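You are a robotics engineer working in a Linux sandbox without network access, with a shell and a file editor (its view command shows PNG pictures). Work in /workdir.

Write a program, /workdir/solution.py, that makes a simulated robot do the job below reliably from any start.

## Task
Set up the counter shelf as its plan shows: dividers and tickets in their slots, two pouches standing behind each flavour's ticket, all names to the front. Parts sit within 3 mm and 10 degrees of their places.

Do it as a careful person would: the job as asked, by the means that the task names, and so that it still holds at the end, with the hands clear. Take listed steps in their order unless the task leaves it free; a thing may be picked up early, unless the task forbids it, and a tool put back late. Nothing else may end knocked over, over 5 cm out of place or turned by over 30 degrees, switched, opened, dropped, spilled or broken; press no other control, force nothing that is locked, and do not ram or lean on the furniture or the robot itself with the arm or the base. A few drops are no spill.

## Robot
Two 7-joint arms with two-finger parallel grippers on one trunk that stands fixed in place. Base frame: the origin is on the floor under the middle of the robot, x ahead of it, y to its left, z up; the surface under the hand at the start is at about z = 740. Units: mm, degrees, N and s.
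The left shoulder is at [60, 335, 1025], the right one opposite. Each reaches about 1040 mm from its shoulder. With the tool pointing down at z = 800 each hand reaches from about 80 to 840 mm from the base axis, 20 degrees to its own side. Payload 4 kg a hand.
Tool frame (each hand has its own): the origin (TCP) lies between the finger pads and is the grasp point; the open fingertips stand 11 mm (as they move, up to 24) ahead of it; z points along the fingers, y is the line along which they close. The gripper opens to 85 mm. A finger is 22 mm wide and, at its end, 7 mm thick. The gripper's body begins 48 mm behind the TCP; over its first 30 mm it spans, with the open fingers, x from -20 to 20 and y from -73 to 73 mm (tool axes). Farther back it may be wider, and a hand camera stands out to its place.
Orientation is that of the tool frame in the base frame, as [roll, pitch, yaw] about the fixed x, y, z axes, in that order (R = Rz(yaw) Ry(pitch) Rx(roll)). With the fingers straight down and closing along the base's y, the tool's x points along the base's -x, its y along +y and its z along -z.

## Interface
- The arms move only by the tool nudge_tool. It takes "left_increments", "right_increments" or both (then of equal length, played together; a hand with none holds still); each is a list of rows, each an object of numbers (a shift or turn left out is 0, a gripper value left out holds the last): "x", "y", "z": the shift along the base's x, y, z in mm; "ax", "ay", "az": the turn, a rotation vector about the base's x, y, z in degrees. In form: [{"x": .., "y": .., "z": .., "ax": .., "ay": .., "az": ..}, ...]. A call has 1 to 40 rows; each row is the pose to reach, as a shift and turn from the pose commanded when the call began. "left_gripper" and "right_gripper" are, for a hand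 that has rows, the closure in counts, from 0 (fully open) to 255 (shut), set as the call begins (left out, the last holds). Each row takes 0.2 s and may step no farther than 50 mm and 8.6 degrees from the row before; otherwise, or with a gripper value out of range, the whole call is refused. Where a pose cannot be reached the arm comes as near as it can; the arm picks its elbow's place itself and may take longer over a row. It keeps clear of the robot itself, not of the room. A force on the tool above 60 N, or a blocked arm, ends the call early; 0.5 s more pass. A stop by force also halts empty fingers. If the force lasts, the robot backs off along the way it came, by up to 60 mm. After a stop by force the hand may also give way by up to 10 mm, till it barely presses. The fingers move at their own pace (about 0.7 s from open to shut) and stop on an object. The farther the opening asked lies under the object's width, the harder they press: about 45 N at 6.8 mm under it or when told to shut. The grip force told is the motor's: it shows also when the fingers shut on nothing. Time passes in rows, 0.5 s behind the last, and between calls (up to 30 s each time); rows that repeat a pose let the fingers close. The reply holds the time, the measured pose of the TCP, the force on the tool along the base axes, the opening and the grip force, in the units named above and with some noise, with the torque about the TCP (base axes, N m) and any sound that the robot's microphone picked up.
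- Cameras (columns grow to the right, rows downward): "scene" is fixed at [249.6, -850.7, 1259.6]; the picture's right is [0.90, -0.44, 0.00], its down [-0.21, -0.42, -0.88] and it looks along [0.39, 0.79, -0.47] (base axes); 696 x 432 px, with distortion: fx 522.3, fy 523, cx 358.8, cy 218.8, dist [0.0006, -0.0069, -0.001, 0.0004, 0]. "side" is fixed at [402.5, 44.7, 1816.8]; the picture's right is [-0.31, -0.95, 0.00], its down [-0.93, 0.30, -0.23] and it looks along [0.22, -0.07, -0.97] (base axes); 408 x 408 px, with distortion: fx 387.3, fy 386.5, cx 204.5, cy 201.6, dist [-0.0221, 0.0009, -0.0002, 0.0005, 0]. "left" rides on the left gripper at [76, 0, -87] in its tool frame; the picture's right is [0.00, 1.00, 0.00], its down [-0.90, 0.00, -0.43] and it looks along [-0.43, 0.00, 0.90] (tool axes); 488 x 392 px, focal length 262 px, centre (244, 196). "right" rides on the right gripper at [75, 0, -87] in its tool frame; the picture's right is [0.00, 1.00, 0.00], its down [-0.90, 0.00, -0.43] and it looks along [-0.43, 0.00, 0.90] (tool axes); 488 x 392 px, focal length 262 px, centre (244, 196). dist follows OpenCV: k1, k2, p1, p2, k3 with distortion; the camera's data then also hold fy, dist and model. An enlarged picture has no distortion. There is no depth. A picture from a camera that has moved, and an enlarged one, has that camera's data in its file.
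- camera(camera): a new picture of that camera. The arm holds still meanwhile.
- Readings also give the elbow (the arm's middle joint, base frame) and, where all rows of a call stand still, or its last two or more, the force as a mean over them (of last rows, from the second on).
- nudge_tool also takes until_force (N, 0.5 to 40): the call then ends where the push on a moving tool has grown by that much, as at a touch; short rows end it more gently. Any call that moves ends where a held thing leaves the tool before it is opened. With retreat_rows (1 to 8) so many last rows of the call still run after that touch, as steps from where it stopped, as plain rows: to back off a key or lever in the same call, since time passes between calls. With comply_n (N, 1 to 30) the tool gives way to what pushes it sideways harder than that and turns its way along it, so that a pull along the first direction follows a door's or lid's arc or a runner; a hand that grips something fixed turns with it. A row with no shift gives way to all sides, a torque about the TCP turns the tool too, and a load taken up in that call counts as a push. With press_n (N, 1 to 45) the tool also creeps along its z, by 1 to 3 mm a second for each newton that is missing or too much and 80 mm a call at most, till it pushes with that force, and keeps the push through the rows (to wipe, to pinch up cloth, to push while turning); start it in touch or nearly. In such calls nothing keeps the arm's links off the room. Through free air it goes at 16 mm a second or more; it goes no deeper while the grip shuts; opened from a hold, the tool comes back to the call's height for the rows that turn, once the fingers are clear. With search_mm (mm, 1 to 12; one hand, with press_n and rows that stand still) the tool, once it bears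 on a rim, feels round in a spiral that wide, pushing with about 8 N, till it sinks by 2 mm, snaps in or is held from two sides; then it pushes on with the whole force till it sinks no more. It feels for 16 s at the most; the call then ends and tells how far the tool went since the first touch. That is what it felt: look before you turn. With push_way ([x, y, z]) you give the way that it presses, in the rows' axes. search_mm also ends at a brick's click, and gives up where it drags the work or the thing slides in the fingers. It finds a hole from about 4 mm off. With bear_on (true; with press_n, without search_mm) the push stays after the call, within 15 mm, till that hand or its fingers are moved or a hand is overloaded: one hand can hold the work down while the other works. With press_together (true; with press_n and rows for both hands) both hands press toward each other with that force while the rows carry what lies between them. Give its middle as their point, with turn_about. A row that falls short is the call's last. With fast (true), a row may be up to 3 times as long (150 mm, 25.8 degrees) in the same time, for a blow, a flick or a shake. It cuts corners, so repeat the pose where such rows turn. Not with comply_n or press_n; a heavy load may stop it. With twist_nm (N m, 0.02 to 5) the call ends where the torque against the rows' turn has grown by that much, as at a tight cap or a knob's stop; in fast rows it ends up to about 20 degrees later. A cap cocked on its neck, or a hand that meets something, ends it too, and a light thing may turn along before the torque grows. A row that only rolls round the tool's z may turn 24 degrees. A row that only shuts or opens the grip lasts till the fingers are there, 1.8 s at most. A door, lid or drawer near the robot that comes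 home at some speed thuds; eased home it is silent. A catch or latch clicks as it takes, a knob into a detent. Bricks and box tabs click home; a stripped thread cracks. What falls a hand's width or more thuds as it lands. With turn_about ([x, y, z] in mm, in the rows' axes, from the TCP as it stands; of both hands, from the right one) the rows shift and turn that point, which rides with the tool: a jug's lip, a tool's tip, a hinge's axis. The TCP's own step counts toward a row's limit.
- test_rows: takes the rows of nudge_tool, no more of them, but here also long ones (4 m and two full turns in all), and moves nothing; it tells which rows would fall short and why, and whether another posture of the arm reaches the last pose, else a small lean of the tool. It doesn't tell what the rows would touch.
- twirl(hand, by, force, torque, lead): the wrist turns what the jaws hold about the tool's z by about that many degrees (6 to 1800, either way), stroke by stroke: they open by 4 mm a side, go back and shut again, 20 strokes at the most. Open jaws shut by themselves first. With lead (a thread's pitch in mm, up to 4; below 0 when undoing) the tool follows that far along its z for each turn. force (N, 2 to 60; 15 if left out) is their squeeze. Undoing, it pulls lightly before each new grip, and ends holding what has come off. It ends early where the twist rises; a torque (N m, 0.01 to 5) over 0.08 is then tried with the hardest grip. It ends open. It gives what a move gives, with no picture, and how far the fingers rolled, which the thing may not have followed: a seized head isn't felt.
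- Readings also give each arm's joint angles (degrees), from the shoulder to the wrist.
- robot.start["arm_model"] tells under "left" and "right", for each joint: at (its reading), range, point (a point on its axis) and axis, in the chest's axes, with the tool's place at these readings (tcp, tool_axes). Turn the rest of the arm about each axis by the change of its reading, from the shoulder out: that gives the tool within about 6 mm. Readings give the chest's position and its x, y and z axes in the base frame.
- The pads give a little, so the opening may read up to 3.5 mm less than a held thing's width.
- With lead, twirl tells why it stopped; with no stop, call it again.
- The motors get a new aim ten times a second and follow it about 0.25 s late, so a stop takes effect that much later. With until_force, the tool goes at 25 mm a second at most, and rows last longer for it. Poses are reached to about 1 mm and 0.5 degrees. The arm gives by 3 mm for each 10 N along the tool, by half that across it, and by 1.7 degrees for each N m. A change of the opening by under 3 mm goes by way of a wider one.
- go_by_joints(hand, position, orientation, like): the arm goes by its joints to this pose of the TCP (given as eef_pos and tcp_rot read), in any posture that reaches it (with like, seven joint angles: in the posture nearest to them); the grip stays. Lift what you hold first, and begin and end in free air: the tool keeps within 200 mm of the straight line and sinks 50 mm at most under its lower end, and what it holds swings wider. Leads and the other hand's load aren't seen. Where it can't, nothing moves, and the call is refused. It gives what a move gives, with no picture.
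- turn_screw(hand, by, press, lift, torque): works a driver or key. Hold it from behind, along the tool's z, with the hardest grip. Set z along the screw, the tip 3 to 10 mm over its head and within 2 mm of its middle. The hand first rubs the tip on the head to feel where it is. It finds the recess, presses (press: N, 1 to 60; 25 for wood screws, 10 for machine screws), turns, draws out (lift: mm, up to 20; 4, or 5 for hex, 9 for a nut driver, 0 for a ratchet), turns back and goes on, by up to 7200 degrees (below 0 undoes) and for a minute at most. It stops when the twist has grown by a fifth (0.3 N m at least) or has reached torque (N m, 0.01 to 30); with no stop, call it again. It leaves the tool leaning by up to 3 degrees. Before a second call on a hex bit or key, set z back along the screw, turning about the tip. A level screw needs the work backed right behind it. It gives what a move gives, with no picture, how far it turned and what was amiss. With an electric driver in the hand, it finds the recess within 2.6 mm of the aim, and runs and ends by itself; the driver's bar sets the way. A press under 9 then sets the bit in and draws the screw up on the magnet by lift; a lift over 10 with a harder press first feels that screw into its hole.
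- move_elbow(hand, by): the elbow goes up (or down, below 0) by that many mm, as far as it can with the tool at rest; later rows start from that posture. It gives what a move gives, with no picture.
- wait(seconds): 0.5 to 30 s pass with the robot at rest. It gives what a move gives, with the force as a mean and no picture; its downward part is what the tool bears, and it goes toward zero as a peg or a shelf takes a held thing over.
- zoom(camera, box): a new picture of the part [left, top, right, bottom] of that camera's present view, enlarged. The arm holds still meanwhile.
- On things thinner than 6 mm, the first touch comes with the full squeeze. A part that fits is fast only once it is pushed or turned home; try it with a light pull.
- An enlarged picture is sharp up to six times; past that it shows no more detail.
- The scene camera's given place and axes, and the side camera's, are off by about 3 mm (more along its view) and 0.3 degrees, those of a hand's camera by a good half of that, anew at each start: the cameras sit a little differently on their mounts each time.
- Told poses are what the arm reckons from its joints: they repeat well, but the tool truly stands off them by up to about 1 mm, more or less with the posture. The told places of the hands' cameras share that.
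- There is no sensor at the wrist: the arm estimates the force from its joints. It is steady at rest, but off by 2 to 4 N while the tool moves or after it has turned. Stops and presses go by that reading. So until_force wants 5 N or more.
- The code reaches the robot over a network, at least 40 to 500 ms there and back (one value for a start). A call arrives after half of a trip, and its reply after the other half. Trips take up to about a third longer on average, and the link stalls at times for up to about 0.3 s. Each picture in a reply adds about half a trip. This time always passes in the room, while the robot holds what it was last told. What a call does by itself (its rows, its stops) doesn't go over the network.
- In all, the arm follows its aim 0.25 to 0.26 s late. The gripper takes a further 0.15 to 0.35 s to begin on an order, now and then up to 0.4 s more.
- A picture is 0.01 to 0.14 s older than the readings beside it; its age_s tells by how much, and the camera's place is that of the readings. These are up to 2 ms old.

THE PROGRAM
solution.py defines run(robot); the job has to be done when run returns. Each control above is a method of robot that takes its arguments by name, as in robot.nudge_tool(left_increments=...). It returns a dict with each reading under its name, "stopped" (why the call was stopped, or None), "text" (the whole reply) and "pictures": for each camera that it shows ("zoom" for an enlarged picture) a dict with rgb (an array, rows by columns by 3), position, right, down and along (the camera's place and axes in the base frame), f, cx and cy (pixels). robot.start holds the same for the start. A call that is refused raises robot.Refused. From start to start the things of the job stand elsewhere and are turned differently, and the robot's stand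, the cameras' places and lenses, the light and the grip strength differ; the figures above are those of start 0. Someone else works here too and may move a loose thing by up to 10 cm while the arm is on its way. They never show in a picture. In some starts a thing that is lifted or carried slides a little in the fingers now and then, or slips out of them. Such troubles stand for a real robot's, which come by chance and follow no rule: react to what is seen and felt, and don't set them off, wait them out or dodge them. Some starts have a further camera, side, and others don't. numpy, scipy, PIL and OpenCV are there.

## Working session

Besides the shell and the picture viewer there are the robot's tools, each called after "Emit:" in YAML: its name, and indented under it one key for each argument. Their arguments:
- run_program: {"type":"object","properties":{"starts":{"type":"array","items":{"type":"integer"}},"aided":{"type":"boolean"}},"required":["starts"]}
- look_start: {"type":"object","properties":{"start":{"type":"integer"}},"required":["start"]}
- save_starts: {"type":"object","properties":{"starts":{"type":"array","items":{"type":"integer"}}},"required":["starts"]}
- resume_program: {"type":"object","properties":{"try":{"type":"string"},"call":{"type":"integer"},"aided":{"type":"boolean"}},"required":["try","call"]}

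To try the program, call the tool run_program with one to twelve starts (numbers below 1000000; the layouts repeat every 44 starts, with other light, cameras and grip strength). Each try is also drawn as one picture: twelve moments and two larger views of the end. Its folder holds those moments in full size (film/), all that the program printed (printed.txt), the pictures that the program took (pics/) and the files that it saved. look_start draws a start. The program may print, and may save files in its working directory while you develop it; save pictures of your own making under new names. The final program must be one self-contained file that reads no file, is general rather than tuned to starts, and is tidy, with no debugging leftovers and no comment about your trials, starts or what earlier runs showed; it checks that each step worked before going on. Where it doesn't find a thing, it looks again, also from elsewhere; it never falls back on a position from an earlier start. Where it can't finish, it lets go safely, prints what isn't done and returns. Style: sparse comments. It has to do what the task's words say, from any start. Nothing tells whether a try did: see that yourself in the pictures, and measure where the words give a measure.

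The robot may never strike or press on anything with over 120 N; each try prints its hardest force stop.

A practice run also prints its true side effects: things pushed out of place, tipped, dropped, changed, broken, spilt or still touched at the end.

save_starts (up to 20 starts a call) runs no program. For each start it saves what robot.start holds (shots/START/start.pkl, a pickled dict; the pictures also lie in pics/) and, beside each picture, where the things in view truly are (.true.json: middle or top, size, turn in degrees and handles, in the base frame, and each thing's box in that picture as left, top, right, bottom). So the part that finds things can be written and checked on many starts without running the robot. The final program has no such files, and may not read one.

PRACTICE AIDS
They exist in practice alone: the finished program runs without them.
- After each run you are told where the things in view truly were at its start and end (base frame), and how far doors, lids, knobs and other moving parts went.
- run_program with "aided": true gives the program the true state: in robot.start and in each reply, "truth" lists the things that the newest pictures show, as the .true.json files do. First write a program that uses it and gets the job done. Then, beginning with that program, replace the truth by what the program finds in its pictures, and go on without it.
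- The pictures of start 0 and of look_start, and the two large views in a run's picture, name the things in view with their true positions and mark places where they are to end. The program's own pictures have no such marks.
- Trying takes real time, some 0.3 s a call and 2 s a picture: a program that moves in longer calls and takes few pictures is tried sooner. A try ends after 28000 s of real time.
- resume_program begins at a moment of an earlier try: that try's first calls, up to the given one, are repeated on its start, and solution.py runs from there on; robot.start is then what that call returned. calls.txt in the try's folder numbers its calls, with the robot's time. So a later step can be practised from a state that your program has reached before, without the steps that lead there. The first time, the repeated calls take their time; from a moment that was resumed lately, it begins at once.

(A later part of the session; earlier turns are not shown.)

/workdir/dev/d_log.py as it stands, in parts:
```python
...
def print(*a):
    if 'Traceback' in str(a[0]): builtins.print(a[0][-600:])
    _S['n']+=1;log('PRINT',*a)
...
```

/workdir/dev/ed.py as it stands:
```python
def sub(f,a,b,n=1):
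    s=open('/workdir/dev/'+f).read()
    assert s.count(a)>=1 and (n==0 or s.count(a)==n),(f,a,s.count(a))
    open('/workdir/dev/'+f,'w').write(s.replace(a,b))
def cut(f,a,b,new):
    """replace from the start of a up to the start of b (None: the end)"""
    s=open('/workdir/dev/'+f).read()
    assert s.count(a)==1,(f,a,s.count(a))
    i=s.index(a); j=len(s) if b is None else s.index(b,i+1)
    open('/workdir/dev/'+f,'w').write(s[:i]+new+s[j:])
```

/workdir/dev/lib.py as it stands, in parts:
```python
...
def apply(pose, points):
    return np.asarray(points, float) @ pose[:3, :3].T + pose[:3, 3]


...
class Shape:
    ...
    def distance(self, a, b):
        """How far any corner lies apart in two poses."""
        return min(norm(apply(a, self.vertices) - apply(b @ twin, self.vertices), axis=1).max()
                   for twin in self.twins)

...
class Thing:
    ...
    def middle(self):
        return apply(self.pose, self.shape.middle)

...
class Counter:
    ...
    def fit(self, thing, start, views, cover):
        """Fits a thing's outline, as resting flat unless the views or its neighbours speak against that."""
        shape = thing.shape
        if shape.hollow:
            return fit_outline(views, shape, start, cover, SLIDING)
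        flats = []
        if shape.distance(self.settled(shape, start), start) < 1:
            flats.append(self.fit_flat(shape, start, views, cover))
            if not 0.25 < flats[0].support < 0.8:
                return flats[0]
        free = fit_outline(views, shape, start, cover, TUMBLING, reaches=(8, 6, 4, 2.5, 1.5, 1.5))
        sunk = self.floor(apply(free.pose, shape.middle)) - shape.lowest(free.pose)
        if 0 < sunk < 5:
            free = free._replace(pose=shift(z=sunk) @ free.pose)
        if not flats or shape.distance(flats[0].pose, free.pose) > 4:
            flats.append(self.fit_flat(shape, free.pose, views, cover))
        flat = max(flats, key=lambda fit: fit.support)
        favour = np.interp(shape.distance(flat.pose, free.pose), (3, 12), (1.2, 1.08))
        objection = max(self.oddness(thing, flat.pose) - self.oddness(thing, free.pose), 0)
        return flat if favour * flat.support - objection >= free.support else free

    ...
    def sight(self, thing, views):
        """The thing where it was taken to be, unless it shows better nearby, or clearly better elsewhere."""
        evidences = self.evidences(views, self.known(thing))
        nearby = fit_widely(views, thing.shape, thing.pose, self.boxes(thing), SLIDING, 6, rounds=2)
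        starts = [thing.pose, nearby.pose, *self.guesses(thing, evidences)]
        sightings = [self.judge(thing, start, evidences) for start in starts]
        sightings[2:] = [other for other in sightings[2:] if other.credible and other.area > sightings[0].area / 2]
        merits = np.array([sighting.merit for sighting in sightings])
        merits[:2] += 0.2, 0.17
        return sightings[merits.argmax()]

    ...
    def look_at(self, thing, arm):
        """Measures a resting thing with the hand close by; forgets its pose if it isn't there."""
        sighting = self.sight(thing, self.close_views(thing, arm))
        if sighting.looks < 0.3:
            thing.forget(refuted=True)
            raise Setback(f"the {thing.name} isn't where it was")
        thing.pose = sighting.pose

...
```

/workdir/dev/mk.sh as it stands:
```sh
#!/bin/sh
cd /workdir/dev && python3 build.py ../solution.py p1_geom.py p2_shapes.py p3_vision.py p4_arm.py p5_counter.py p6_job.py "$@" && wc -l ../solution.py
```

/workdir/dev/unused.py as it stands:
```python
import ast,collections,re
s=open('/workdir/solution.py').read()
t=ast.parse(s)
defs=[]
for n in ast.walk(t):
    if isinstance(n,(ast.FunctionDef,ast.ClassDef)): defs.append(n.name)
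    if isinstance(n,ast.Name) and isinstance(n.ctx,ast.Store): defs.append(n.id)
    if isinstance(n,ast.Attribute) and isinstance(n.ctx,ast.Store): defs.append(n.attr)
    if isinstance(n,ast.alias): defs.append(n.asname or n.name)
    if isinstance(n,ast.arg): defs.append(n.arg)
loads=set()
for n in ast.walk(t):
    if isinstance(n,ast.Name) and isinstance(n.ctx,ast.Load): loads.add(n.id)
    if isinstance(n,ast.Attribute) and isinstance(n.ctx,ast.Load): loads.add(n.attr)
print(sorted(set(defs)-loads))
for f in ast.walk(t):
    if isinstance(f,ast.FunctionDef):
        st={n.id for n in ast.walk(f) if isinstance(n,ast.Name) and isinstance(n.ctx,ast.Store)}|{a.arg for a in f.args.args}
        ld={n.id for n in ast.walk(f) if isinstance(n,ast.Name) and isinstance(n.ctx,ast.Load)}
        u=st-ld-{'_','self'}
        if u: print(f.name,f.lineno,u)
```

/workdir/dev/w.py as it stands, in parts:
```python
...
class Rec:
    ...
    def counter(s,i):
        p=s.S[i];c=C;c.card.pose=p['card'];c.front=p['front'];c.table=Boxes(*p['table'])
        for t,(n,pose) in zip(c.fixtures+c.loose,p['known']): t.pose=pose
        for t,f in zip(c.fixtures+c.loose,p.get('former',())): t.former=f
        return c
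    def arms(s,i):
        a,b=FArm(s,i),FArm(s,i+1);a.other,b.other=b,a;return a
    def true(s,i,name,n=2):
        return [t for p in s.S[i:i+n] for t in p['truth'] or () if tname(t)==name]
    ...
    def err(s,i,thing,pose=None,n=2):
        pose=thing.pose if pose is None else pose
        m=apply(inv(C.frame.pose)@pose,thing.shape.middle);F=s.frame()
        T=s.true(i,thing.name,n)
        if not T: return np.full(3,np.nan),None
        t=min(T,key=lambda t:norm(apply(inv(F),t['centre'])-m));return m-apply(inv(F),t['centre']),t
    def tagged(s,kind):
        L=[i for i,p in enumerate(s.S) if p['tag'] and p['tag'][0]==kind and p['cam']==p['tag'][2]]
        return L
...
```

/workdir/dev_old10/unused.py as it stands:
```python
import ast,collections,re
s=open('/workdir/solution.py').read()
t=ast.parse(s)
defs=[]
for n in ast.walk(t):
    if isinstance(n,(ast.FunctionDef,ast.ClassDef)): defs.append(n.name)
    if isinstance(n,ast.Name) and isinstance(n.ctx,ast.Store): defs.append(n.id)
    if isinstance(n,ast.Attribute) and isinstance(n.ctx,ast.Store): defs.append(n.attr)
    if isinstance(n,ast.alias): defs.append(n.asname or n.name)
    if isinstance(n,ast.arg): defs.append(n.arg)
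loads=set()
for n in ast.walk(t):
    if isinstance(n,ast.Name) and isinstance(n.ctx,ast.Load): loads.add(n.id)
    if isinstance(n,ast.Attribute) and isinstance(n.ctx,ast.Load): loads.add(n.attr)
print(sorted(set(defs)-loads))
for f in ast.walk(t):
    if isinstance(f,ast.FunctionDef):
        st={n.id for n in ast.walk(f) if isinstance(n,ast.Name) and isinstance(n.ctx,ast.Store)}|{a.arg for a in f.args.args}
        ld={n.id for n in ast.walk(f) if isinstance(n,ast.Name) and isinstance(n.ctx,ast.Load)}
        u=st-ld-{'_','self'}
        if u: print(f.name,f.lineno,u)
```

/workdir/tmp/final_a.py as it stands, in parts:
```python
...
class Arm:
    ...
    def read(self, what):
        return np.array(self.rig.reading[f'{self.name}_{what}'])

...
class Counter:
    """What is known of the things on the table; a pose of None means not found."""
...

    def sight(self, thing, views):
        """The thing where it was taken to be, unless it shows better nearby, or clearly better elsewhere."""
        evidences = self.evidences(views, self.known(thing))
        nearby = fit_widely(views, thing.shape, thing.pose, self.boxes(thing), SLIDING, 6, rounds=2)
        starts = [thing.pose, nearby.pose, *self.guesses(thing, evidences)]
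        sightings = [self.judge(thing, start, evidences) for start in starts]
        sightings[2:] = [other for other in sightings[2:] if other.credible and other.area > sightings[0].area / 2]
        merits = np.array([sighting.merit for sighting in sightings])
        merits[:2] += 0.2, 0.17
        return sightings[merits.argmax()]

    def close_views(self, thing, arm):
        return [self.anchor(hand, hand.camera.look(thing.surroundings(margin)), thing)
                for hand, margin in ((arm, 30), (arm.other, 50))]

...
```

```bash
cd /workdir/dev && python3 - <<'EOF'
from ed import *
sub('p5_counter.py',"""        favour = np.interp(shape.distance(flat.pose, free.pose), (3, 12), (1.2, 1.08))
""","""        play, most = (8, 1.33) if isinstance(shape, Pouch) else (3, 1.2)
        favour = np.interp(shape.distance(flat.pose, free.pose), (play, 12), (most, 1.08))
""")
sub('p5_counter.py',"""        merits = np.array([sighting.merit for sighting in sightings])
        merits[:2] += 0.2, 0.17
""","""        leaps = [norm(apply(sighting.pose, thing.shape.middle) - thing.middle()) for sighting in sightings]
        merits = [sighting.merit for sighting in sightings] - np.interp(leaps, (40, 120), (0, 0.17))
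        merits[:2] += 0.2, 0.17
""")
EOF
cat lib.py | head -20; ./mk.sh; python3 t85.py | cut -c1-260
```

```text
"""Sets up the counter shelf as its plan shows: dividers, then tickets, then pouches.

Poses are 4x4 matrices, in mm. A thing's own axes are x to the right as seen from its front,
y to its back and z up, from the middle of its foot.
"""
import copy
import functools
import itertools
from collections import namedtuple
from contextlib import suppress

import cv2
import numpy as np
from numpy.linalg import inv, norm
from scipy.optimize import linear_sum_assignment
from scipy.spatial.distance import cdist
from scipy.spatial.transform import Rotation


# ---------------------------------------------------------------- geometry
1986 ../solution.py
33 128 [134.99 -55.94  32.  ] [ 0. -0.  1.] anch [ 1.8  -0.26  0.45] | [135.  -55.9  32. ] e0.66 c0.03 a0.16 o0.00; [135.  -55.9  32. ] e0.66 c0.03 a0.16 o0.00; [135.  -55.9  32. ] e0.66 c0.03 a0.16 o0.00;
33 128 [134.99 -55.94  32.  ] [ 0. -0.  1.] anch [ 1.8  -0.26  0.45] | [135.  -55.9  32. ] e0.66 c0.03 a0.16 o0.00; [135.  -55.9  32. ] e0.66 c0.03 a0.16 o0.00; [  24.5 -161.8   26.5] e0.90 c0.41 a0.15 o0.20;
33 128 [134.99 -55.94  32.  ] [ 0. -0.  1.] anch [ 1.8  -0.26  0.45] | [135.  -55.9  32. ] e0.66 c0.03 a0.16 o0.00; [135.  -55.9  32. ] e0.66 c0.03 a0.16 o0.00; [  18.8 -162.7   31.7] e0.89 c0.35 a0.15 o0.20;
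33 128 [134.99 -55.94  32.  ] [ 0. -0.  1.] anch [ 1.8  -0.26  0.45] | [135.  -55.9  32. ] e0.66 c0.03 a0.16 o0.00; [135.  -55.9  32. ] e0.66 c0.03 a0.16 o0.00; [  14.7 -167.    35.7] e0.89 c0.42 a0.14 o0.20;
33 128 [134.99 -55.94  32.  ] [ 0. -0.  1.] anch [ 1.8  -0.26  0.45] | [135.  -55.9  32. ] e0.66 c0.03 a0.16 o0.00; [135.  -55.9  32. ] e0.66 c0.03 a0.16 o0.00; [  19.1 -162.6   31.4] e0.89 c0.35 a0.15 o0.20;
33 128 [134.99 -55.94  32.  ] [ 0. -0.  1.] anch [ 1.8  -0.26  0.45] | [135.  -55.9  32. ] e0.66 c0.03 a0.16 o0.00; [135.  -55.9  32. ] e0.66 c0.03 a0.16 o0.00; [  21.4 -162.8   29.6] e0.96 c0.44 a0.15 o0.20;
35 -70 [135.17  27.95  66.25] [0. 0. 1.] anch [-0.91 -0.44  0.57] | [135.2  28.   66.3] e0.56 c-0.03 a0.28 o0.00; [134.6  27.6  66.3] e0.55 c0.01 a0.28 o0.00; [134.9  27.8  66.3] e0.56 c-0.00 a0.28 o0.00;
35 -60 [134.47  27.95  66.25] [0. 0. 1.] anch [-0.67 -0.54  0.45] | [134.5  28.   66.3] e0.57 c0.01 a0.26 o0.00; [134.2  27.7  66.3] e0.58 c0.04 a0.25 o0.00; [134.4  27.8  66.3] e0.58 c0.02 a0.26 o0.00;
35 -56 [133.91  27.26  66.25] [-0.  0.  1.] anch [-0.82 -0.7   0.32] | [133.9  27.3  66.3] e0.59 c0.08 a0.23 o0.00; [133.9  27.3  66.3] e0.59 c0.08 a0.23 o0.00; [134.2  27.3  66.3] e0.59 c0.09 a0.23 o0.00;
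35 -46 [134.66  27.71  66.25] [-0.  0.  1.] anch [-0.67 -0.56  0.32] | [134.7  27.7  66.3] e0.58 c0.11 a0.23 o0.00; [134.8  27.7  66.3] e0.58 c0.11 a0.23 o0.00; [134.6  27.7  66.3] e0.58 c0.11 a0.23 o0.00;
35 -42 [134.92  27.69  66.25] [-0.  0.  1.] anch [-0.78 -0.63  0.34] | [134.9  27.7  66.3] e0.58 c0.09 a0.24 o0.00; [134.8  27.5  66.3] e0.58 c0.06 a0.23 o0.00; [134.9  27.6  66.3] e0.58 c0.09 a0.23 o0.00;
35 -32 [135.32  27.96  66.25] [-0.  0.  1.] anch [-0.59 -0.44  0.31] | [135.3  28.   66.3] e0.60 c0.06 a0.22 o0.00; [135.1  27.8  66.3] e0.60 c0.05 a0.22 o0.00; [135.   27.9  66.3] e0.60 c0.06 a0.22 o0.00;
35 -28 [135.57  27.92  66.25] [-0.  0.  1.] anch [-0.89 -0.51  0.36] | [135.6  27.9  66.3] e0.57 c0.08 a0.23 o0.00; [135.2  27.8  66.3] e0.57 c0.09 a0.23 o0.00; [135.5  27.8  66.3] e0.57 c0.10 a0.23 o0.00;
35 -18 [135.05  27.84  66.25] [-0. -0.  1.] anch [-0.63 -0.46  0.29] | [135.1  27.8  66.3] e0.58 c0.08 a0.22 o0.00; [134.9  27.7  66.3] e0.59 c0.10 a0.22 o0.00; [135.   27.7  66.3] e0.58 c0.10 a0.22 o0.00;
36 -36 [134.81 -20.37  66.25] [ 0. -0.  1.] anch [-0.98 -0.02  0.45] | [134.8 -20.4  66.3] e0.61 c0.18 a0.32 o0.00; [135.  -20.3  66.3] e0.62 c0.18 a0.32 o0.00; [134.8 -20.4  66.3] e0.62 c0.18 a0.32 o0.00;
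```

```bash
cd /workdir/dev && cat > t88.py <<'EOF'
from w import *
for n in sys.argv[1:]:
    try: R=Rec(n)
    except Exception as e: print(n,e);continue
    for i in R.tagged('at'):
        c=R.counter(i);t=c.loose[R.S[i]['tag'][1]]
        if t.pose is None: continue
        e0,T=R.err(i,t)
        if T is not None and norm(e0)<15: continue
        arm=R.arms(i)
        try: c.look_at(t,arm);e,T=R.err(i,t);print(n,i,t.name,'prior %.0f'%norm(e0),'post %.1f'%norm(e))
        except Setback as s: print(n,i,t.name,'prior %.0f'%norm(e0),'lost')
EOF
A=$(ls /workdir/runs | grep -E '^(021|020)_'); B=$(ls /workdir/runs | grep -E '^(022|024)_')
(OMP_NUM_THREADS=1 timeout 560 python3 t88.py $A > /workdir/tmp/r1.txt &  OMP_NUM_THREADS=1 timeout 560 python3 t88.py $B > /workdir/tmp/r2.txt; wait); cat /workdir/tmp/r1.txt /workdir/tmp/r2.txt
```

```text
021_start44 44 divider prior 28 post 25.8
021_start44 154 gathiya ticket prior 30 post 30.0
021_start44 166 gathiya ticket prior 35 post 35.7
021_start44 212 aloo sev pouch prior 50 post 0.8
021_start44 270 gathiya pouch prior 52 post 0.6
021_start44 392 gathiya pouch prior 18 post 18.0
021_start45 58 divider prior 19 post 19.8
021_start45 130 gathiya ticket prior 85 post 11.2
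021_start45 202 ratlami sev pouch prior 54 lost
021_start45 254 gathiya pouch prior 23 post 23.1
021_start45 300 aloo sev pouch prior 35 post 1.4
021_start46 58 divider prior 19 post 18.7
021_start46 70 divider prior 15 post 15.5
021_start46 130 gathiya ticket prior 29 post 0.5
021_start46 206 ratlami sev pouch prior 37 lost
021_start46 276 pudina mix pouch prior 52 post 0.7
021_start46 358 ratlami sev pouch prior 52 post 51.8
021_start46 366 ratlami sev pouch prior 41 post 42.8
021_start46 408 ratlami sev pouch prior 28 post 29.2
021_start46 416 ratlami sev pouch prior 29 post 30.2
021_start46 420 gathiya pouch prior 28 post 28.1
021_start46 428 gathiya pouch prior 30 post 29.0
021_start46 444 divider prior 28 post 27.8
021_start46 486 aloo sev pouch prior 23 post 23.4
021_start46 494 aloo sev pouch prior 35 post 33.8
021_start46 498 divider prior 26 post 25.7
021_start46 510 divider prior 27 post 27.5
021_start46 552 pudina mix pouch prior 30 post 30.0
021_start46 554 pudina mix pouch prior 47 post 30.0
021_start46 596 pudina mix pouch prior 30 post 30.9
021_start46 598 pudina mix pouch prior 49 lost
021_start46 640 pudina mix pouch prior 32 post 29.5
021_start46 642 pudina mix pouch prior 47 post 29.5
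021_start47 58 divider prior 27 post 0.6
021_start47 210 ratlami sev pouch prior 35 post 34.1
021_start47 254 gathiya pouch prior 51 post 0.5
021_start47 376 gathiya pouch prior 54 post 2.2
021_start49 30 divider prior 53 post 27.8
021_start49 88 divider prior 28 post 0.2
021_start49 120 aloo sev ticket prior 26 post 25.5
021_start49 236 aloo sev pouch prior 47 post 1.1
021_start49 294 gathiya pouch prior 26 post 26.3
021_start49 302 gathiya pouch prior 25 post 25.5
021_start49 306 gathiya pouch prior 26 post 26.0
021_start49 378 aloo sev pouch prior 46 post 1.4
021_start53 30 divider prior 18 post 18.1
021_start53 116 ratlami sev ticket prior 84 lost
021_start53 254 gathiya pouch prior 23 post 23.0
021_start53 262 gathiya pouch prior 43 post 42.9
021_start53 304 ratlami sev pouch prior 27 post 27.6
021_start53 312 ratlami sev pouch prior 26 post 26.5
021_start53 316 aloo sev pouch prior 28 post 28.0
021_start53 324 aloo sev pouch prior 29 post 28.2
021_start53 340 divider prior 20 post 19.4
021_start53 370 divider prior 18 post 0.4
021_start53 496 ratlami sev pouch prior 32 post 1.7
022_start46 44 divider prior 70 post 67.3
022_start46 144 pudina mix ticket prior 63 post 63.8
022_start46 188 aloo sev pouch prior 47 post 0.9
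022_start46 234 gathiya pouch prior 42 post 0.6
022_start46 368 gathiya pouch prior 89 post 87.3
022_start46 376 gathiya pouch prior 90 post 88.6
022_start48 44 divider prior 50 post 49.3
022_start48 102 aloo sev ticket prior 58 post 1.4
022_start48 202 ratlami sev pouch prior 59 lost
022_start48 272 pudina mix pouch prior 46 post 0.7
022_start48 328 aloo sev pouch prior 62 post 60.1
022_start48 336 aloo sev pouch prior 64 post 64.1
022_start52 30 divider prior 48 post 47.8
022_start52 116 ratlami sev ticket prior 75 post 2.8
022_start52 206 ratlami sev pouch prior 59 lost
022_start52 276 pudina mix pouch prior 34 post 1.5
022_start52 384 gathiya pouch prior 50 post 49.6
022_start52 392 gathiya pouch prior 99 post 100.5
022_start53 30 divider prior 53 lost
022_start53 144 pudina mix ticket prior 59 post 58.5
022_start53 188 aloo sev pouch prior 51 post 51.3
022_start53 196 aloo sev pouch prior 49 post 50.3
022_start53 242 gathiya pouch prior 78 post 3.9
022_start53 324 aloo sev pouch prior 46 post 0.9
022_start57 58 divider prior 77 post 19.8
022_start57 88 divider prior 22 post 0.3
022_start57 148 gathiya ticket prior 45 post 40.1
022_start57 232 ratlami sev pouch prior 73 post 72.8
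022_start57 302 pudina mix pouch prior 60 post 0.3
022_start57 402 ratlami sev pouch prior 17 post 4.0
022_start60 58 divider prior 80 post 80.4
022_start60 130 gathiya ticket prior 35 post 1.6
022_start60 188 aloo sev pouch prior 18 post 0.7
022_start60 246 gathiya pouch prior 92 post 92.2
022_start60 254 gathiya pouch prior 64 post 64.6
022_start60 312 aloo sev pouch prior 34 post 1.2
024_start36 342 pudina mix pouch prior 42 post 1.1
024_start36 362 pudina mix pouch prior 42 post 1.1
024_start36 382 pudina mix pouch prior 32 post 1.7
024_start36 402 pudina mix pouch prior 34 post 1.5
024_start36 422 pudina mix pouch prior 38 post 2.0
024_start36 442 pudina mix pouch prior 24 post 1.2
```

```bash
cd /workdir/dev && cat > t88.py <<'EOF'
from w import *
def ab(R,i,t): return min([norm(t.middle()-T['centre']) for T in R.true(i,t.name)] or [np.nan])
for n in sys.argv[1:]:
    try: R=Rec(n)
    except Exception as e: print(n,e);continue
    for i in R.tagged('at'):
        c=R.counter(i);t=c.loose[R.S[i]['tag'][1]]
        if t.pose is None: continue
        e0=ab(R,i,t)
        if e0<15: continue
        arm=R.arms(i)
        try: c.look_at(t,arm);print(n[2:3]+'/'+n[9:],i,t.name.split()[-1],'%.0f>%.1f'%(e0,ab(R,i,t)),end='; ')
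        except Setback as s: print(n[2:3]+'/'+n[9:],i,t.name.split()[-1],'%.0f>lost'%e0,end='; ')
EOF
A=$(ls /workdir/runs | grep -E '^(021)_'); B=$(ls /workdir/runs | grep -E '^(022)_')
(OMP_NUM_THREADS=1 timeout 560 python3 t88.py $A > /workdir/tmp/r1.txt &  OMP_NUM_THREADS=1 timeout 560 python3 t88.py $B > /workdir/tmp/r2.txt; wait); cat /workdir/tmp/r1.txt /workdir/tmp/r2.txt; python3 unused.py; cp /workdir/solution.py /workdir/tmp/final_b.py
```

```text
1/44 44 divider 28>26.1; 1/44 212 pouch 50>1.2; 1/44 270 pouch 52>1.9; 1/45 130 ticket 85>10.9; 1/45 202 pouch 54>lost; 1/45 300 pouch 35>1.5; 1/46 130 ticket 28>0.9; 1/46 206 pouch 37>lost; 1/46 276 pouch 52>2.0; 1/46 432 divider 18>19.1; 1/46 554 pouch 20>2.3; 1/46 598 pouch 22>lost; 1/46 642 pouch 21>2.6; 1/47 58 divider 27>0.7; 1/47 254 pouch 51>0.4; 1/47 376 pouch 54>2.1; 1/49 30 divider 54>28.4; 1/49 88 divider 29>0.5; 1/49 236 pouch 47>0.9; 1/49 378 pouch 47>2.1; 1/53 116 ticket 85>lost; 1/53 328 divider 18>20.7; 1/53 340 divider 19>18.8; 1/53 370 divider 18>0.5; 1/53 496 pouch 32>1.9; 2/46 44 divider 69>66.7; 2/46 188 pouch 45>0.5; 2/46 234 pouch 41>1.1; 2/48 102 ticket 59>0.7; 2/48 202 pouch 59>lost; 2/48 272 pouch 45>0.3; 2/52 116 ticket 75>lost; 2/52 206 pouch 60>lost; 2/52 276 pouch 35>0.8; 2/53 30 divider 53>lost; 2/53 242 pouch 78>3.9; 2/53 324 pouch 46>0.8; 2/57 58 divider 77>20.3; 2/57 88 divider 20>1.7; 2/57 302 pouch 60>1.7; 2/57 402 pouch 16>3.3; 2/60 130 ticket 35>0.8; 2/60 188 pouch 17>0.4; 2/60 312 pouch 34>1.0; ['_', '__add__']
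ink 284 {'point', 'normal'}
oriented 287 {'cover', 'views'}
ink 338 {'point', 'normal'}
ink 418 {'point', 'normal'}
```

```bash
cd /workdir/dev && cmp /workdir/solution.py /workdir/tmp/final_b.py && echo "solution = B"; diff /workdir/tmp/final_a.py /workdir/solution.py
cat > t89.py <<'EOF'
from w import *
import importlib.util,re,textwrap
def ab(R,i,t): return min([norm(t.middle()-T['centre']) for T in R.true(i,t.name)] or [np.nan])
src=open('/workdir/tmp/final_a.py').read()
code=textwrap.dedent(src[src.index('    def sight(self'):src.index('    def close_views(')])
ns=dict(Counter.sight.__globals__);exec(code,ns);old,new=ns['sight'],Counter.sight
for n,i in (('021_start44',44),('021_start45',130),('021_start49',30),('021_start53',116),('022_start46',44),('022_start52',116),('022_start53',30),('022_start57',58),('022_start48',202)):
    R=Rec(n);out=[]
    for f in (old,old,new,new):
        Counter.sight=f;c=R.counter(i);t=c.loose[R.S[i]['tag'][1]];e0=ab(R,i,t)
        try: c.look_at(t,R.arms(i));out.append('%.1f'%ab(R,i,t))
        except Setback: out.append('lost')
        t.refuted=[]
    print(n,i,t.name,'%.0f'%e0,'A',out[:2],'B',out[2:])
EOF
timeout 500 python3 t89.py
```

```text
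solution = B
1341c1341,1342
<         favour = np.interp(shape.distance(flat.pose, free.pose), (3, 12), (1.2, 1.08))
---
>         play, most = (8, 1.33) if isinstance(shape, Pouch) else (3, 1.2)
>         favour = np.interp(shape.distance(flat.pose, free.pose), (play, 12), (most, 1.08))
1447c1448,1449
<         merits = np.array([sighting.merit for sighting in sightings])
---
>         leaps = [norm(apply(sighting.pose, thing.shape.middle) - thing.middle()) for sighting in sightings]
>         merits = [sighting.merit for sighting in sightings] - np.interp(leaps, (40, 120), (0, 0.17))
021_start44 44 divider 28 A ['26.1', '26.1'] B ['26.1', '26.1']
021_start45 130 gathiya ticket 85 A ['10.9', '10.9'] B ['10.8', '10.9']
021_start49 30 divider 54 A ['28.4', '28.4'] B ['28.4', '28.4']
021_start53 116 ratlami sev ticket 85 A ['lost', 'lost'] B ['lost', 'lost']
022_start46 44 divider 69 A ['66.7', '66.7'] B ['66.7', '66.7']
022_start52 116 ratlami sev ticket 75 A ['1.2', 'lost'] B ['lost', 'lost']
022_start53 30 divider 53 A ['lost', 'lost'] B ['lost', 'lost']
022_start57 58 divider 77 A ['19.9', '20.3'] B ['20.7', '19.9']
022_start48 202 ratlami sev pouch 59 A ['lost', 'lost'] B ['lost', 'lost']
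```

Emit:
run_program:
  starts: [38,39,40,41,42,43]

```text
start 38: the program ran to its end; ended at 1889 s after 893 calls; force stops 0; side effects: none; picture: runs/025_start38/film.png
truly, at the start (base frame, mm): counter shelf frame middle [748.0, -20.0, 777.0], turned -90.0 degrees; row divider middle [596.0, 13.0, 766.0], turned -89.0 degrees; row divider middle [597.0, -23.0, 766.0], turned -89.0 degrees; row divider middle [597.0, -59.0, 766.0], turned -89.0 degrees; aloo sev ticket middle [574.0, -138.0, 766.0], turned -89.0 degrees; small aloo sev pouch middle [629.0, 361.0, 755.0], turned -86.0 degrees; small aloo sev pouch middle [748.0, -413.0, 796.0], turned -88.0 degrees; ratlami sev ticket middle [571.0, 92.0, 766.0], turned -89.0 degrees; small ratlami sev pouch middle [641.0, -301.0, 755.0], turned 79.0 degrees; small ratlami sev pouch middle [748.0, 254.0, 797.0], turned -100.0 degrees; gathiya ticket middle [622.0, -137.0, 766.0], turned -89.0 degrees; small gathiya pouch middle [629.0, 251.0, 754.0], turned 87.0 degrees; small gathiya pouch middle [758.0, -312.0, 796.0], turned 76.0 degrees; pudina mix ticket middle [619.0, 93.0, 766.0], turned -89.0 degrees; small pudina mix pouch middle [631.0, -398.0, 755.0], turned -93.0 degrees; small pudina mix pouch middle [748.0, 356.0, 796.0], turned 96.0 degrees
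truly, at the end (base frame, mm): counter shelf frame middle [748.0, -20.0, 777.0], turned -90.0 degrees; row divider middle [758.0, -110.0, 772.0], turned -90.0 degrees; row divider middle [757.0, 70.0, 772.0], turned -90.0 degrees; row divider middle [758.0, -20.0, 772.0], turned -90.0 degrees; aloo sev ticket middle [692.0, 114.0, 772.0], turned -90.0 degrees; small aloo sev pouch middle [728.0, 116.0, 806.0], turned -90.0 degrees; small aloo sev pouch middle [776.0, 116.0, 806.0], turned -89.0 degrees; ratlami sev ticket middle [692.0, 24.0, 772.0], turned -90.0 degrees; small ratlami sev pouch middle [729.0, 25.0, 807.0], turned -89.0 degrees; small ratlami sev pouch middle [776.0, 24.0, 807.0], turned -90.0 degrees; gathiya ticket middle [692.0, -65.0, 772.0], turned -90.0 degrees; small gathiya pouch middle [727.0, -65.0, 806.0], turned -92.0 degrees; small gathiya pouch middle [775.0, -65.0, 806.0], turned -89.0 degrees; pudina mix ticket middle [692.0, -155.0, 772.0], turned -90.0 degrees; small pudina mix pouch middle [775.0, -155.0, 806.0], turned -87.0 degrees; small pudina mix pouch middle [728.0, -155.0, 806.0], turned -91.0 degrees
left hand: stopped in row 6 (left hand): the held thing left the tool; the commanded pose is now the measured one
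left hand: stopped in row 7 (left hand): the held thing left the tool; the commanded pose is now the measured one

start 39: the program ran to its end; ended at 1245 s after 724 calls; force stops 0; side effects: none; picture: runs/025_start39/film.png
truly, at the start (base frame, mm): counter shelf frame middle [648.0, -70.0, 777.0], turned -90.0 degrees; row divider middle [491.0, -34.0, 766.0], turned -90.0 degrees; row divider middle [490.0, -70.0, 766.0], turned -90.0 degrees; row divider middle [490.0, -106.0, 766.0], turned -90.0 degrees; aloo sev ticket middle [466.0, -184.0, 766.0], turned -90.0 degrees; small aloo sev pouch middle [532.0, 316.0, 755.0], turned -87.0 degrees; small aloo sev pouch middle [658.0, -455.0, 796.0], turned -86.0 degrees; ratlami sev ticket middle [467.0, 46.0, 766.0], turned -90.0 degrees; small ratlami sev pouch middle [547.0, -348.0, 755.0], turned 82.0 degrees; small ratlami sev pouch middle [649.0, 206.0, 797.0], turned -101.0 degrees; gathiya ticket middle [514.0, -185.0, 766.0], turned -90.0 degrees; small gathiya pouch middle [530.0, 205.0, 754.0], turned 86.0 degrees; small gathiya pouch middle [665.0, -354.0, 796.0], turned 78.0 degrees; pudina mix ticket middle [515.0, 45.0, 766.0], turned -90.0 degrees; small pudina mix pouch middle [541.0, -445.0, 755.0], turned -90.0 degrees; small pudina mix pouch middle [651.0, 299.0, 796.0], turned 163.0 degrees
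truly, at the end (base frame, mm): counter shelf frame middle [648.0, -70.0, 777.0], turned -90.0 degrees; row divider middle [658.0, -70.0, 772.0], turned -90.0 degrees; row divider middle [657.0, -160.0, 772.0], turned -90.0 degrees; row divider middle [658.0, 20.0, 772.0], turned -90.0 degrees; aloo sev ticket middle [592.0, 65.0, 772.0], turned -90.0 degrees; small aloo sev pouch middle [628.0, 64.0, 806.0], turned -90.0 degrees; small aloo sev pouch middle [676.0, 65.0, 806.0], turned -90.0 degrees; ratlami sev ticket middle [593.0, -24.0, 772.0], turned -90.0 degrees; small ratlami sev pouch middle [628.0, -25.0, 807.0], turned -92.0 degrees; small ratlami sev pouch middle [676.0, -26.0, 807.0], turned -90.0 degrees; gathiya ticket middle [592.0, -115.0, 772.0], turned -90.0 degrees; small gathiya pouch middle [628.0, -114.0, 806.0], turned -89.0 degrees; small gathiya pouch middle [676.0, -115.0, 806.0], turned -93.0 degrees; pudina mix ticket middle [592.0, -205.0, 772.0], turned -90.0 degrees; small pudina mix pouch middle [628.0, -204.0, 806.0], turned -88.0 degrees; small pudina mix pouch middle [675.0, -204.0, 806.0], turned -89.0 degrees

start 40: the program ran to its end; ended at 1547 s after 839 calls; force stops 0; side effects: none; picture: runs/025_start40/film.png
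truly, at the start (base frame, mm): counter shelf frame middle [693.0, 82.0, 777.0], turned -90.0 degrees; row divider middle [546.0, 116.0, 766.0], turned -90.0 degrees; row divider middle [546.0, 80.0, 766.0], turned -90.0 degrees; row divider middle [546.0, 44.0, 766.0], turned -90.0 degrees; aloo sev ticket middle [522.0, -35.0, 766.0], turned -90.0 degrees; small aloo sev pouch middle [579.0, 462.0, 755.0], turned -86.0 degrees; small aloo sev pouch middle [695.0, -298.0, 796.0], turned -82.0 degrees; ratlami sev ticket middle [522.0, 195.0, 766.0], turned -90.0 degrees; small ratlami sev pouch middle [576.0, -199.0, 755.0], turned 86.0 degrees; small ratlami sev pouch middle [698.0, 354.0, 797.0], turned -100.0 degrees; gathiya ticket middle [570.0, -35.0, 766.0], turned -90.0 degrees; small gathiya pouch middle [579.0, 351.0, 754.0], turned 87.0 degrees; small gathiya pouch middle [694.0, -196.0, 796.0], turned 82.0 degrees; pudina mix ticket middle [570.0, 195.0, 766.0], turned -90.0 degrees; small pudina mix pouch middle [577.0, -296.0, 755.0], turned -86.0 degrees; small pudina mix pouch middle [697.0, 457.0, 796.0], turned 96.0 degrees
truly, at the end (base frame, mm): counter shelf frame middle [693.0, 82.0, 777.0], turned -90.0 degrees; row divider middle [703.0, 172.0, 772.0], turned -90.0 degrees; row divider middle [702.0, -7.0, 772.0], turned -90.0 degrees; row divider middle [702.0, 82.0, 772.0], turned -91.0 degrees; aloo sev ticket middle [638.0, 217.0, 772.0], turned -90.0 degrees; small aloo sev pouch middle [674.0, 218.0, 806.0], turned -89.0 degrees; small aloo sev pouch middle [722.0, 217.0, 806.0], turned -91.0 degrees; ratlami sev ticket middle [637.0, 127.0, 772.0], turned -90.0 degrees; small ratlami sev pouch middle [674.0, 127.0, 807.0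], turned -89.0 degrees; small ratlami sev pouch middle [721.0, 126.0, 807.0], turned -93.0 degrees; gathiya ticket middle [637.0, 38.0, 772.0], turned -91.0 degrees; small gathiya pouch middle [673.0, 37.0, 806.0], turned -92.0 degrees; small gathiya pouch middle [720.0, 36.0, 806.0], turned -96.0 degrees; pudina mix ticket middle [636.0, -53.0, 772.0], turned -90.0 degrees; small pudina mix pouch middle [671.0, -52.0, 806.0], turned -89.0 degrees; small pudina mix pouch middle [718.0, -52.0, 806.0], turned -88.0 degrees
the gathiya pouch has slipped out

start 41: the program ran to its end; ended at 1802 s after 880 calls; force stops 0; side effects: none; picture: runs/025_start41/film.png
truly, at the start (base frame, mm): counter shelf frame middle [648.0, 80.0, 777.0], turned -90.0 degrees; row divider middle [493.0, 108.0, 766.0], turned -92.0 degrees; row divider middle [492.0, 72.0, 766.0], turned -92.0 degrees; row divider middle [490.0, 36.0, 766.0], turned -92.0 degrees; aloo sev ticket middle [464.0, -42.0, 766.0], turned -92.0 degrees; small aloo sev pouch middle [529.0, 462.0, 755.0], turned -86.0 degrees; small aloo sev pouch middle [640.0, -298.0, 796.0], turned -79.0 degrees; ratlami sev ticket middle [471.0, 188.0, 766.0], turned -92.0 degrees; small ratlami sev pouch middle [517.0, -204.0, 755.0], turned 88.0 degrees; small ratlami sev pouch middle [648.0, 354.0, 797.0], turned -100.0 degrees; gathiya ticket middle [512.0, -43.0, 766.0], turned -92.0 degrees; small gathiya pouch middle [529.0, 351.0, 754.0], turned 87.0 degrees; small gathiya pouch middle [634.0, -196.0, 796.0], turned 85.0 degrees; pudina mix ticket middle [519.0, 187.0, 766.0], turned -92.0 degrees; small pudina mix pouch middle [522.0, -301.0, 755.0], turned -84.0 degrees; small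 pudina mix pouch middle [666.0, 471.0, 796.0], turned -156.0 degrees
truly, at the end (base frame, mm): counter shelf frame middle [648.0, 80.0, 777.0], turned -90.0 degrees; row divider middle [657.0, -10.0, 772.0], turned -90.0 degrees; row divider middle [658.0, 80.0, 772.0], turned -90.0 degrees; row divider middle [657.0, 170.0, 772.0], turned -90.0 degrees; aloo sev ticket middle [592.0, 215.0, 772.0], turned -90.0 degrees; small aloo sev pouch middle [629.0, 216.0, 806.0], turned -89.0 degrees; small aloo sev pouch middle [676.0, 216.0, 806.0], turned -91.0 degrees; ratlami sev ticket middle [592.0, 125.0, 772.0], turned -90.0 degrees; small ratlami sev pouch middle [628.0, 124.0, 807.0], turned -91.0 degrees; small ratlami sev pouch middle [677.0, 126.0, 807.0], turned -88.0 degrees; gathiya ticket middle [592.0, 35.0, 772.0], turned -90.0 degrees; small gathiya pouch middle [628.0, 36.0, 806.0], turned -89.0 degrees; small gathiya pouch middle [676.0, 36.0, 806.0], turned -90.0 degrees; pudina mix ticket middle [592.0, -56.0, 772.0], turned -90.0 degrees; small pudina mix pouch middle [627.0, -54.0, 806.0], turned -89.0 degrees; small pudina mix pouch middle [675.0, -54.0, 806.0], turned -87.0 degrees
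the aloo sev pouch has slipped out
the gathiya pouch has slipped out
right hand: stopped in row 6 (right hand): the held thing left the tool; the commanded pose is now the measured one

start 42: the program ran to its end; ended at 1428 s after 722 calls; force stops 0; side effects: none; picture: runs/025_start42/film.png
truly, at the start (base frame, mm): counter shelf frame middle [648.0, -70.0, 777.0], turned -90.0 degrees; row divider middle [486.0, -46.0, 766.0], turned -93.0 degrees; row divider middle [484.0, -82.0, 766.0], turned -93.0 degrees; row divider middle [482.0, -118.0, 766.0], turned -93.0 degrees; aloo sev ticket middle [454.0, -195.0, 766.0], turned -93.0 degrees; small aloo sev pouch middle [529.0, 312.0, 755.0], turned -86.0 degrees; small aloo sev pouch middle [634.0, -461.0, 796.0], turned -90.0 degrees; ratlami sev ticket middle [466.0, 34.0, 766.0], turned -93.0 degrees; small ratlami sev pouch middle [532.0, -345.0, 755.0], turned 77.0 degrees; small ratlami sev pouch middle [648.0, 204.0, 797.0], turned -100.0 degrees; gathiya ticket middle [502.0, -198.0, 766.0], turned -93.0 degrees; small gathiya pouch middle [529.0, 201.0, 754.0], turned 87.0 degrees; small gathiya pouch middle [649.0, -360.0, 796.0], turned 74.0 degrees; pudina mix ticket middle [514.0, 32.0, 766.0], turned -93.0 degrees; small pudina mix pouch middle [518.0, -441.0, 755.0], turned -95.0 degrees; small pudina mix pouch middle [647.0, 307.0, 796.0], turned 96.0 degrees
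truly, at the end (base frame, mm): counter shelf frame middle [648.0, -70.0, 777.0], turned -90.0 degrees; row divider middle [658.0, -69.0, 772.0], turned -90.0 degrees; row divider middle [657.0, -160.0, 772.0], turned -90.0 degrees; row divider middle [658.0, 20.0, 772.0], turned -90.0 degrees; aloo sev ticket middle [592.0, 65.0, 772.0], turned -90.0 degrees; small aloo sev pouch middle [629.0, 66.0, 806.0], turned -90.0 degrees; small aloo sev pouch middle [677.0, 65.0, 806.0], turned -90.0 degrees; ratlami sev ticket middle [592.0, -24.0, 772.0], turned -90.0 degrees; small ratlami sev pouch middle [628.0, -25.0, 807.0], turned -92.0 degrees; small ratlami sev pouch middle [676.0, -25.0, 807.0], turned -94.0 degrees; gathiya ticket middle [592.0, -114.0, 772.0], turned -90.0 degrees; small gathiya pouch middle [629.0, -113.0, 806.0], turned -90.0 degrees; small gathiya pouch middle [676.0, -113.0, 806.0], turned -89.0 degrees; pudina mix ticket middle [592.0, -204.0, 772.0], turned -90.0 degrees; small pudina mix pouch middle [628.0, -205.0, 806.0], turned -93.0 degrees; small pudina mix pouch middle [675.0, -204.0, 806.0], turned -90.0 degrees

start 43: the program ran to its end; ended at 1331 s after 722 calls; force stops 0; side effects: none; picture: runs/025_start43/film.png
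truly, at the start (base frame, mm): counter shelf frame middle [698.0, -70.0, 777.0], turned -90.0 degrees; row divider middle [546.0, -34.0, 766.0], turned -90.0 degrees; row divider middle [546.0, -70.0, 766.0], turned -90.0 degrees; row divider middle [546.0, -106.0, 766.0], turned -90.0 degrees; aloo sev ticket middle [522.0, -185.0, 766.0], turned -90.0 degrees; small aloo sev pouch middle [579.0, 311.0, 755.0], turned -86.0 degrees; small aloo sev pouch middle [714.0, -471.0, 796.0], turned -80.0 degrees; ratlami sev ticket middle [522.0, 45.0, 766.0], turned -90.0 degrees; small ratlami sev pouch middle [582.0, -362.0, 755.0], turned 88.0 degrees; small ratlami sev pouch middle [698.0, 204.0, 797.0], turned -100.0 degrees; gathiya ticket middle [570.0, -185.0, 766.0], turned -90.0 degrees; small gathiya pouch middle [579.0, 201.0, 754.0], turned 87.0 degrees; small gathiya pouch middle [700.0, -355.0, 796.0], turned 85.0 degrees; pudina mix ticket middle [570.0, 45.0, 766.0], turned -90.0 degrees; small pudina mix pouch middle [587.0, -459.0, 755.0], turned -84.0 degrees; small pudina mix pouch middle [698.0, 306.0, 796.0], turned 96.0 degrees
truly, at the end (base frame, mm): counter shelf frame middle [698.0, -70.0, 777.0], turned -90.0 degrees; row divider middle [707.0, -70.0, 772.0], turned -90.0 degrees; row divider middle [708.0, -160.0, 772.0], turned -90.0 degrees; row divider middle [708.0, 20.0, 772.0], turned -90.0 degrees; aloo sev ticket middle [642.0, 64.0, 772.0], turned -90.0 degrees; small aloo sev pouch middle [678.0, 65.0, 806.0], turned -90.0 degrees; small aloo sev pouch middle [726.0, 64.0, 806.0], turned -90.0 degrees; ratlami sev ticket middle [643.0, -25.0, 772.0], turned -90.0 degrees; small ratlami sev pouch middle [678.0, -26.0, 807.0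], turned -91.0 degrees; small ratlami sev pouch middle [726.0, -26.0, 807.0], turned -90.0 degrees; gathiya ticket middle [643.0, -115.0, 772.0], turned -90.0 degrees; small gathiya pouch middle [678.0, -116.0, 806.0], turned -93.0 degrees; small gathiya pouch middle [727.0, -116.0, 806.0], turned -93.0 degrees; pudina mix ticket middle [642.0, -206.0, 772.0], turned -90.0 degrees; small pudina mix pouch middle [678.0, -205.0, 806.0], turned -88.0 degrees; small pudina mix pouch middle [726.0, -204.0, 806.0], turned -86.0 degrees
```

```bash
cd /workdir/dev && ls /workdir/runs/025_start40 /workdir/runs/025_start40/film; cat ends.py; python3 ends.py 025_start38 025_start39 025_start40 025_start41 025_start42 025_start43
cat > fin.py <<'EOF'
"""end errors; the frame's exact pose is fitted from the frame, divider and ticket figures, which are rounded"""
import numpy as np,re,sys
from scipy.optimize import least_squares
Y={'aloo':135,'ratlami':45,'gathiya':-45,'pudina':-135}
E={}
for line in open('/workdir/tmp/ends.txt'):
    n,*v=line.split();v=np.array(v,float).reshape(-1,2)
    f,d,t,p=v[0],v[1:4],v[4::3],np.delete(v[4:],slice(0,None,3),0)
    d=d[np.argsort(d[:,1])];p=np.array([q[np.argsort(q[:,0])] for q in p.reshape(4,2,2)]).reshape(-1,2)
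    m=np.array([(0,0)]+[(9.3,y) for y in (-90,0,90)]+[(-56,y) for y in Y.values()]);pm=np.array([(x,y) for y in Y.values() for x in (-20,28)])
    T=lambda q,m:m@np.array([[np.cos(q[2]),np.sin(q[2])],[-np.sin(q[2]),np.cos(q[2])]])+q[:2]
    q=least_squares(lambda q:(T(q,m)-np.r_[[f],d,t]).ravel(),[*f,0],bounds=([*(f-.5),-.0087],[*(f+.5),.0087])).x
    e=p-T(q,pm);E[n]=e;print(n,'frame yaw %+.2f'%np.degrees(q[2]),'pouch errors',np.hypot(*e.T).round(1),'| plain',np.hypot(*(p-pm-f).T).max().round(1))
A=np.array(list(E.values()));print('mean x',A.mean(0)[:,0].round(1),'\nmean y',A.mean(0)[:,1].round(1),'\nsd',A.std(0).mean(0).round(2))
EOF
cat > /workdir/tmp/ends.txt <<'EOF'
38 748 -20 758 -110 757 70 758 -20 692 114 728 116 776 116 692 24 729 25 776 24 692 -65 727 -65 775 -65 692 -155 775 -155 728 -155
39 648 -70 658 -70 657 -160 658 20 592 65 628 64 676 65 593 -24 628 -25 676 -26 592 -115 628 -114 676 -115 592 -205 628 -204 675 -204
40 693 82 703 172 702 -7 702 82 638 217 674 218 722 217 637 127 674 127 721 126 637 38 673 37 720 36 636 -53 671 -52 718 -52
41 648 80 657 -10 658 80 657 170 592 215 629 216 676 216 592 125 628 124 677 126 592 35 628 36 676 36 592 -56 627 -54 675 -54
42 648 -70 658 -69 657 -160 658 20 592 65 629 66 677 65 592 -24 628 -25 676 -25 592 -114 629 -113 676 -113 592 -204 628 -205 675 -204
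43 698 -70 707 -70 708 -160 708 20 642 64 678 65 726 64 643 -25 678 -26 726 -26 643 -115 678 -116 727 -116 642 -206 678 -205 726 -204
EOF
python3 fin.py
```

```text
/workdir/runs/025_start40:
calls.txt
film
film.png
pics
printed.txt
solution.py

/workdir/runs/025_start40/film:
00_0s.png
01_56s.png
02_126s.png
03_179s.png
04_249s.png
05_349s.png
06_543s.png
07_747s.png
08_980s.png
09_1147s.png
10_1342s.png
11_1547s.png
import sys,glob,cv2,numpy as np
ims=[]
for r in sys.argv[1:]:
    P=sorted(glob.glob(f'/workdir/runs/{r}/pics/*.png'),key=lambda f:int(f.split('/')[-1].split('_')[0]))
    for f in (P[-6],P[-3]):
        im=cv2.imread(f);im=np.clip(255*(im/np.percentile(im,99))**.7,0,255).astype('u1');im=cv2.resize(im,(440,354))
        cv2.putText(im,r,(4,16),0,.5,(0,255,255),1,cv2.LINE_AA);ims.append(im)
while len(ims)%4: ims.append(ims[0]*0)
cv2.imwrite('/workdir/tmp/ends.png',np.vstack([np.hstack(ims[i:i+4]) for i in range(0,len(ims),4)]))
38 frame yaw +0.14 pouch errors [1.3 1.1 1.  0.9 1.3 1.3 0.5 1.5] | plain 1.0
39 frame yaw -0.15 pouch errors [1.3 0.6 0.4 1.1 0.9 0.1 0.9 1.4] | plain 1.4
40 frame yaw -0.32 pouch errors [0.8 0.2 0.8 1.  0.3 1.2 1.5 2.5] | plain 3.2
41 frame yaw +0.03 pouch errors [1.5 1.1 0.9 1.5 1.1 1.1 1.6 1.5] | plain 1.4
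42 frame yaw -0.13 pouch errors [0.7 0.7 0.5 0.4 1.8 1.6 0.5 1. ] | plain 2.2
43 frame yaw +0.06 pouch errors [0.4 0.8 0.8 0.9 0.9 1.  0.6 1.3] | plain 1.4
mean x [ 0.2  0.   0.1 -0.  -0.1 -0.3 -0.5 -1.2] 
mean y [ 0.5  0.2 -0.4 -0.5  0.5  0.2  0.5  0.8] 
sd [0.53 0.65]
```

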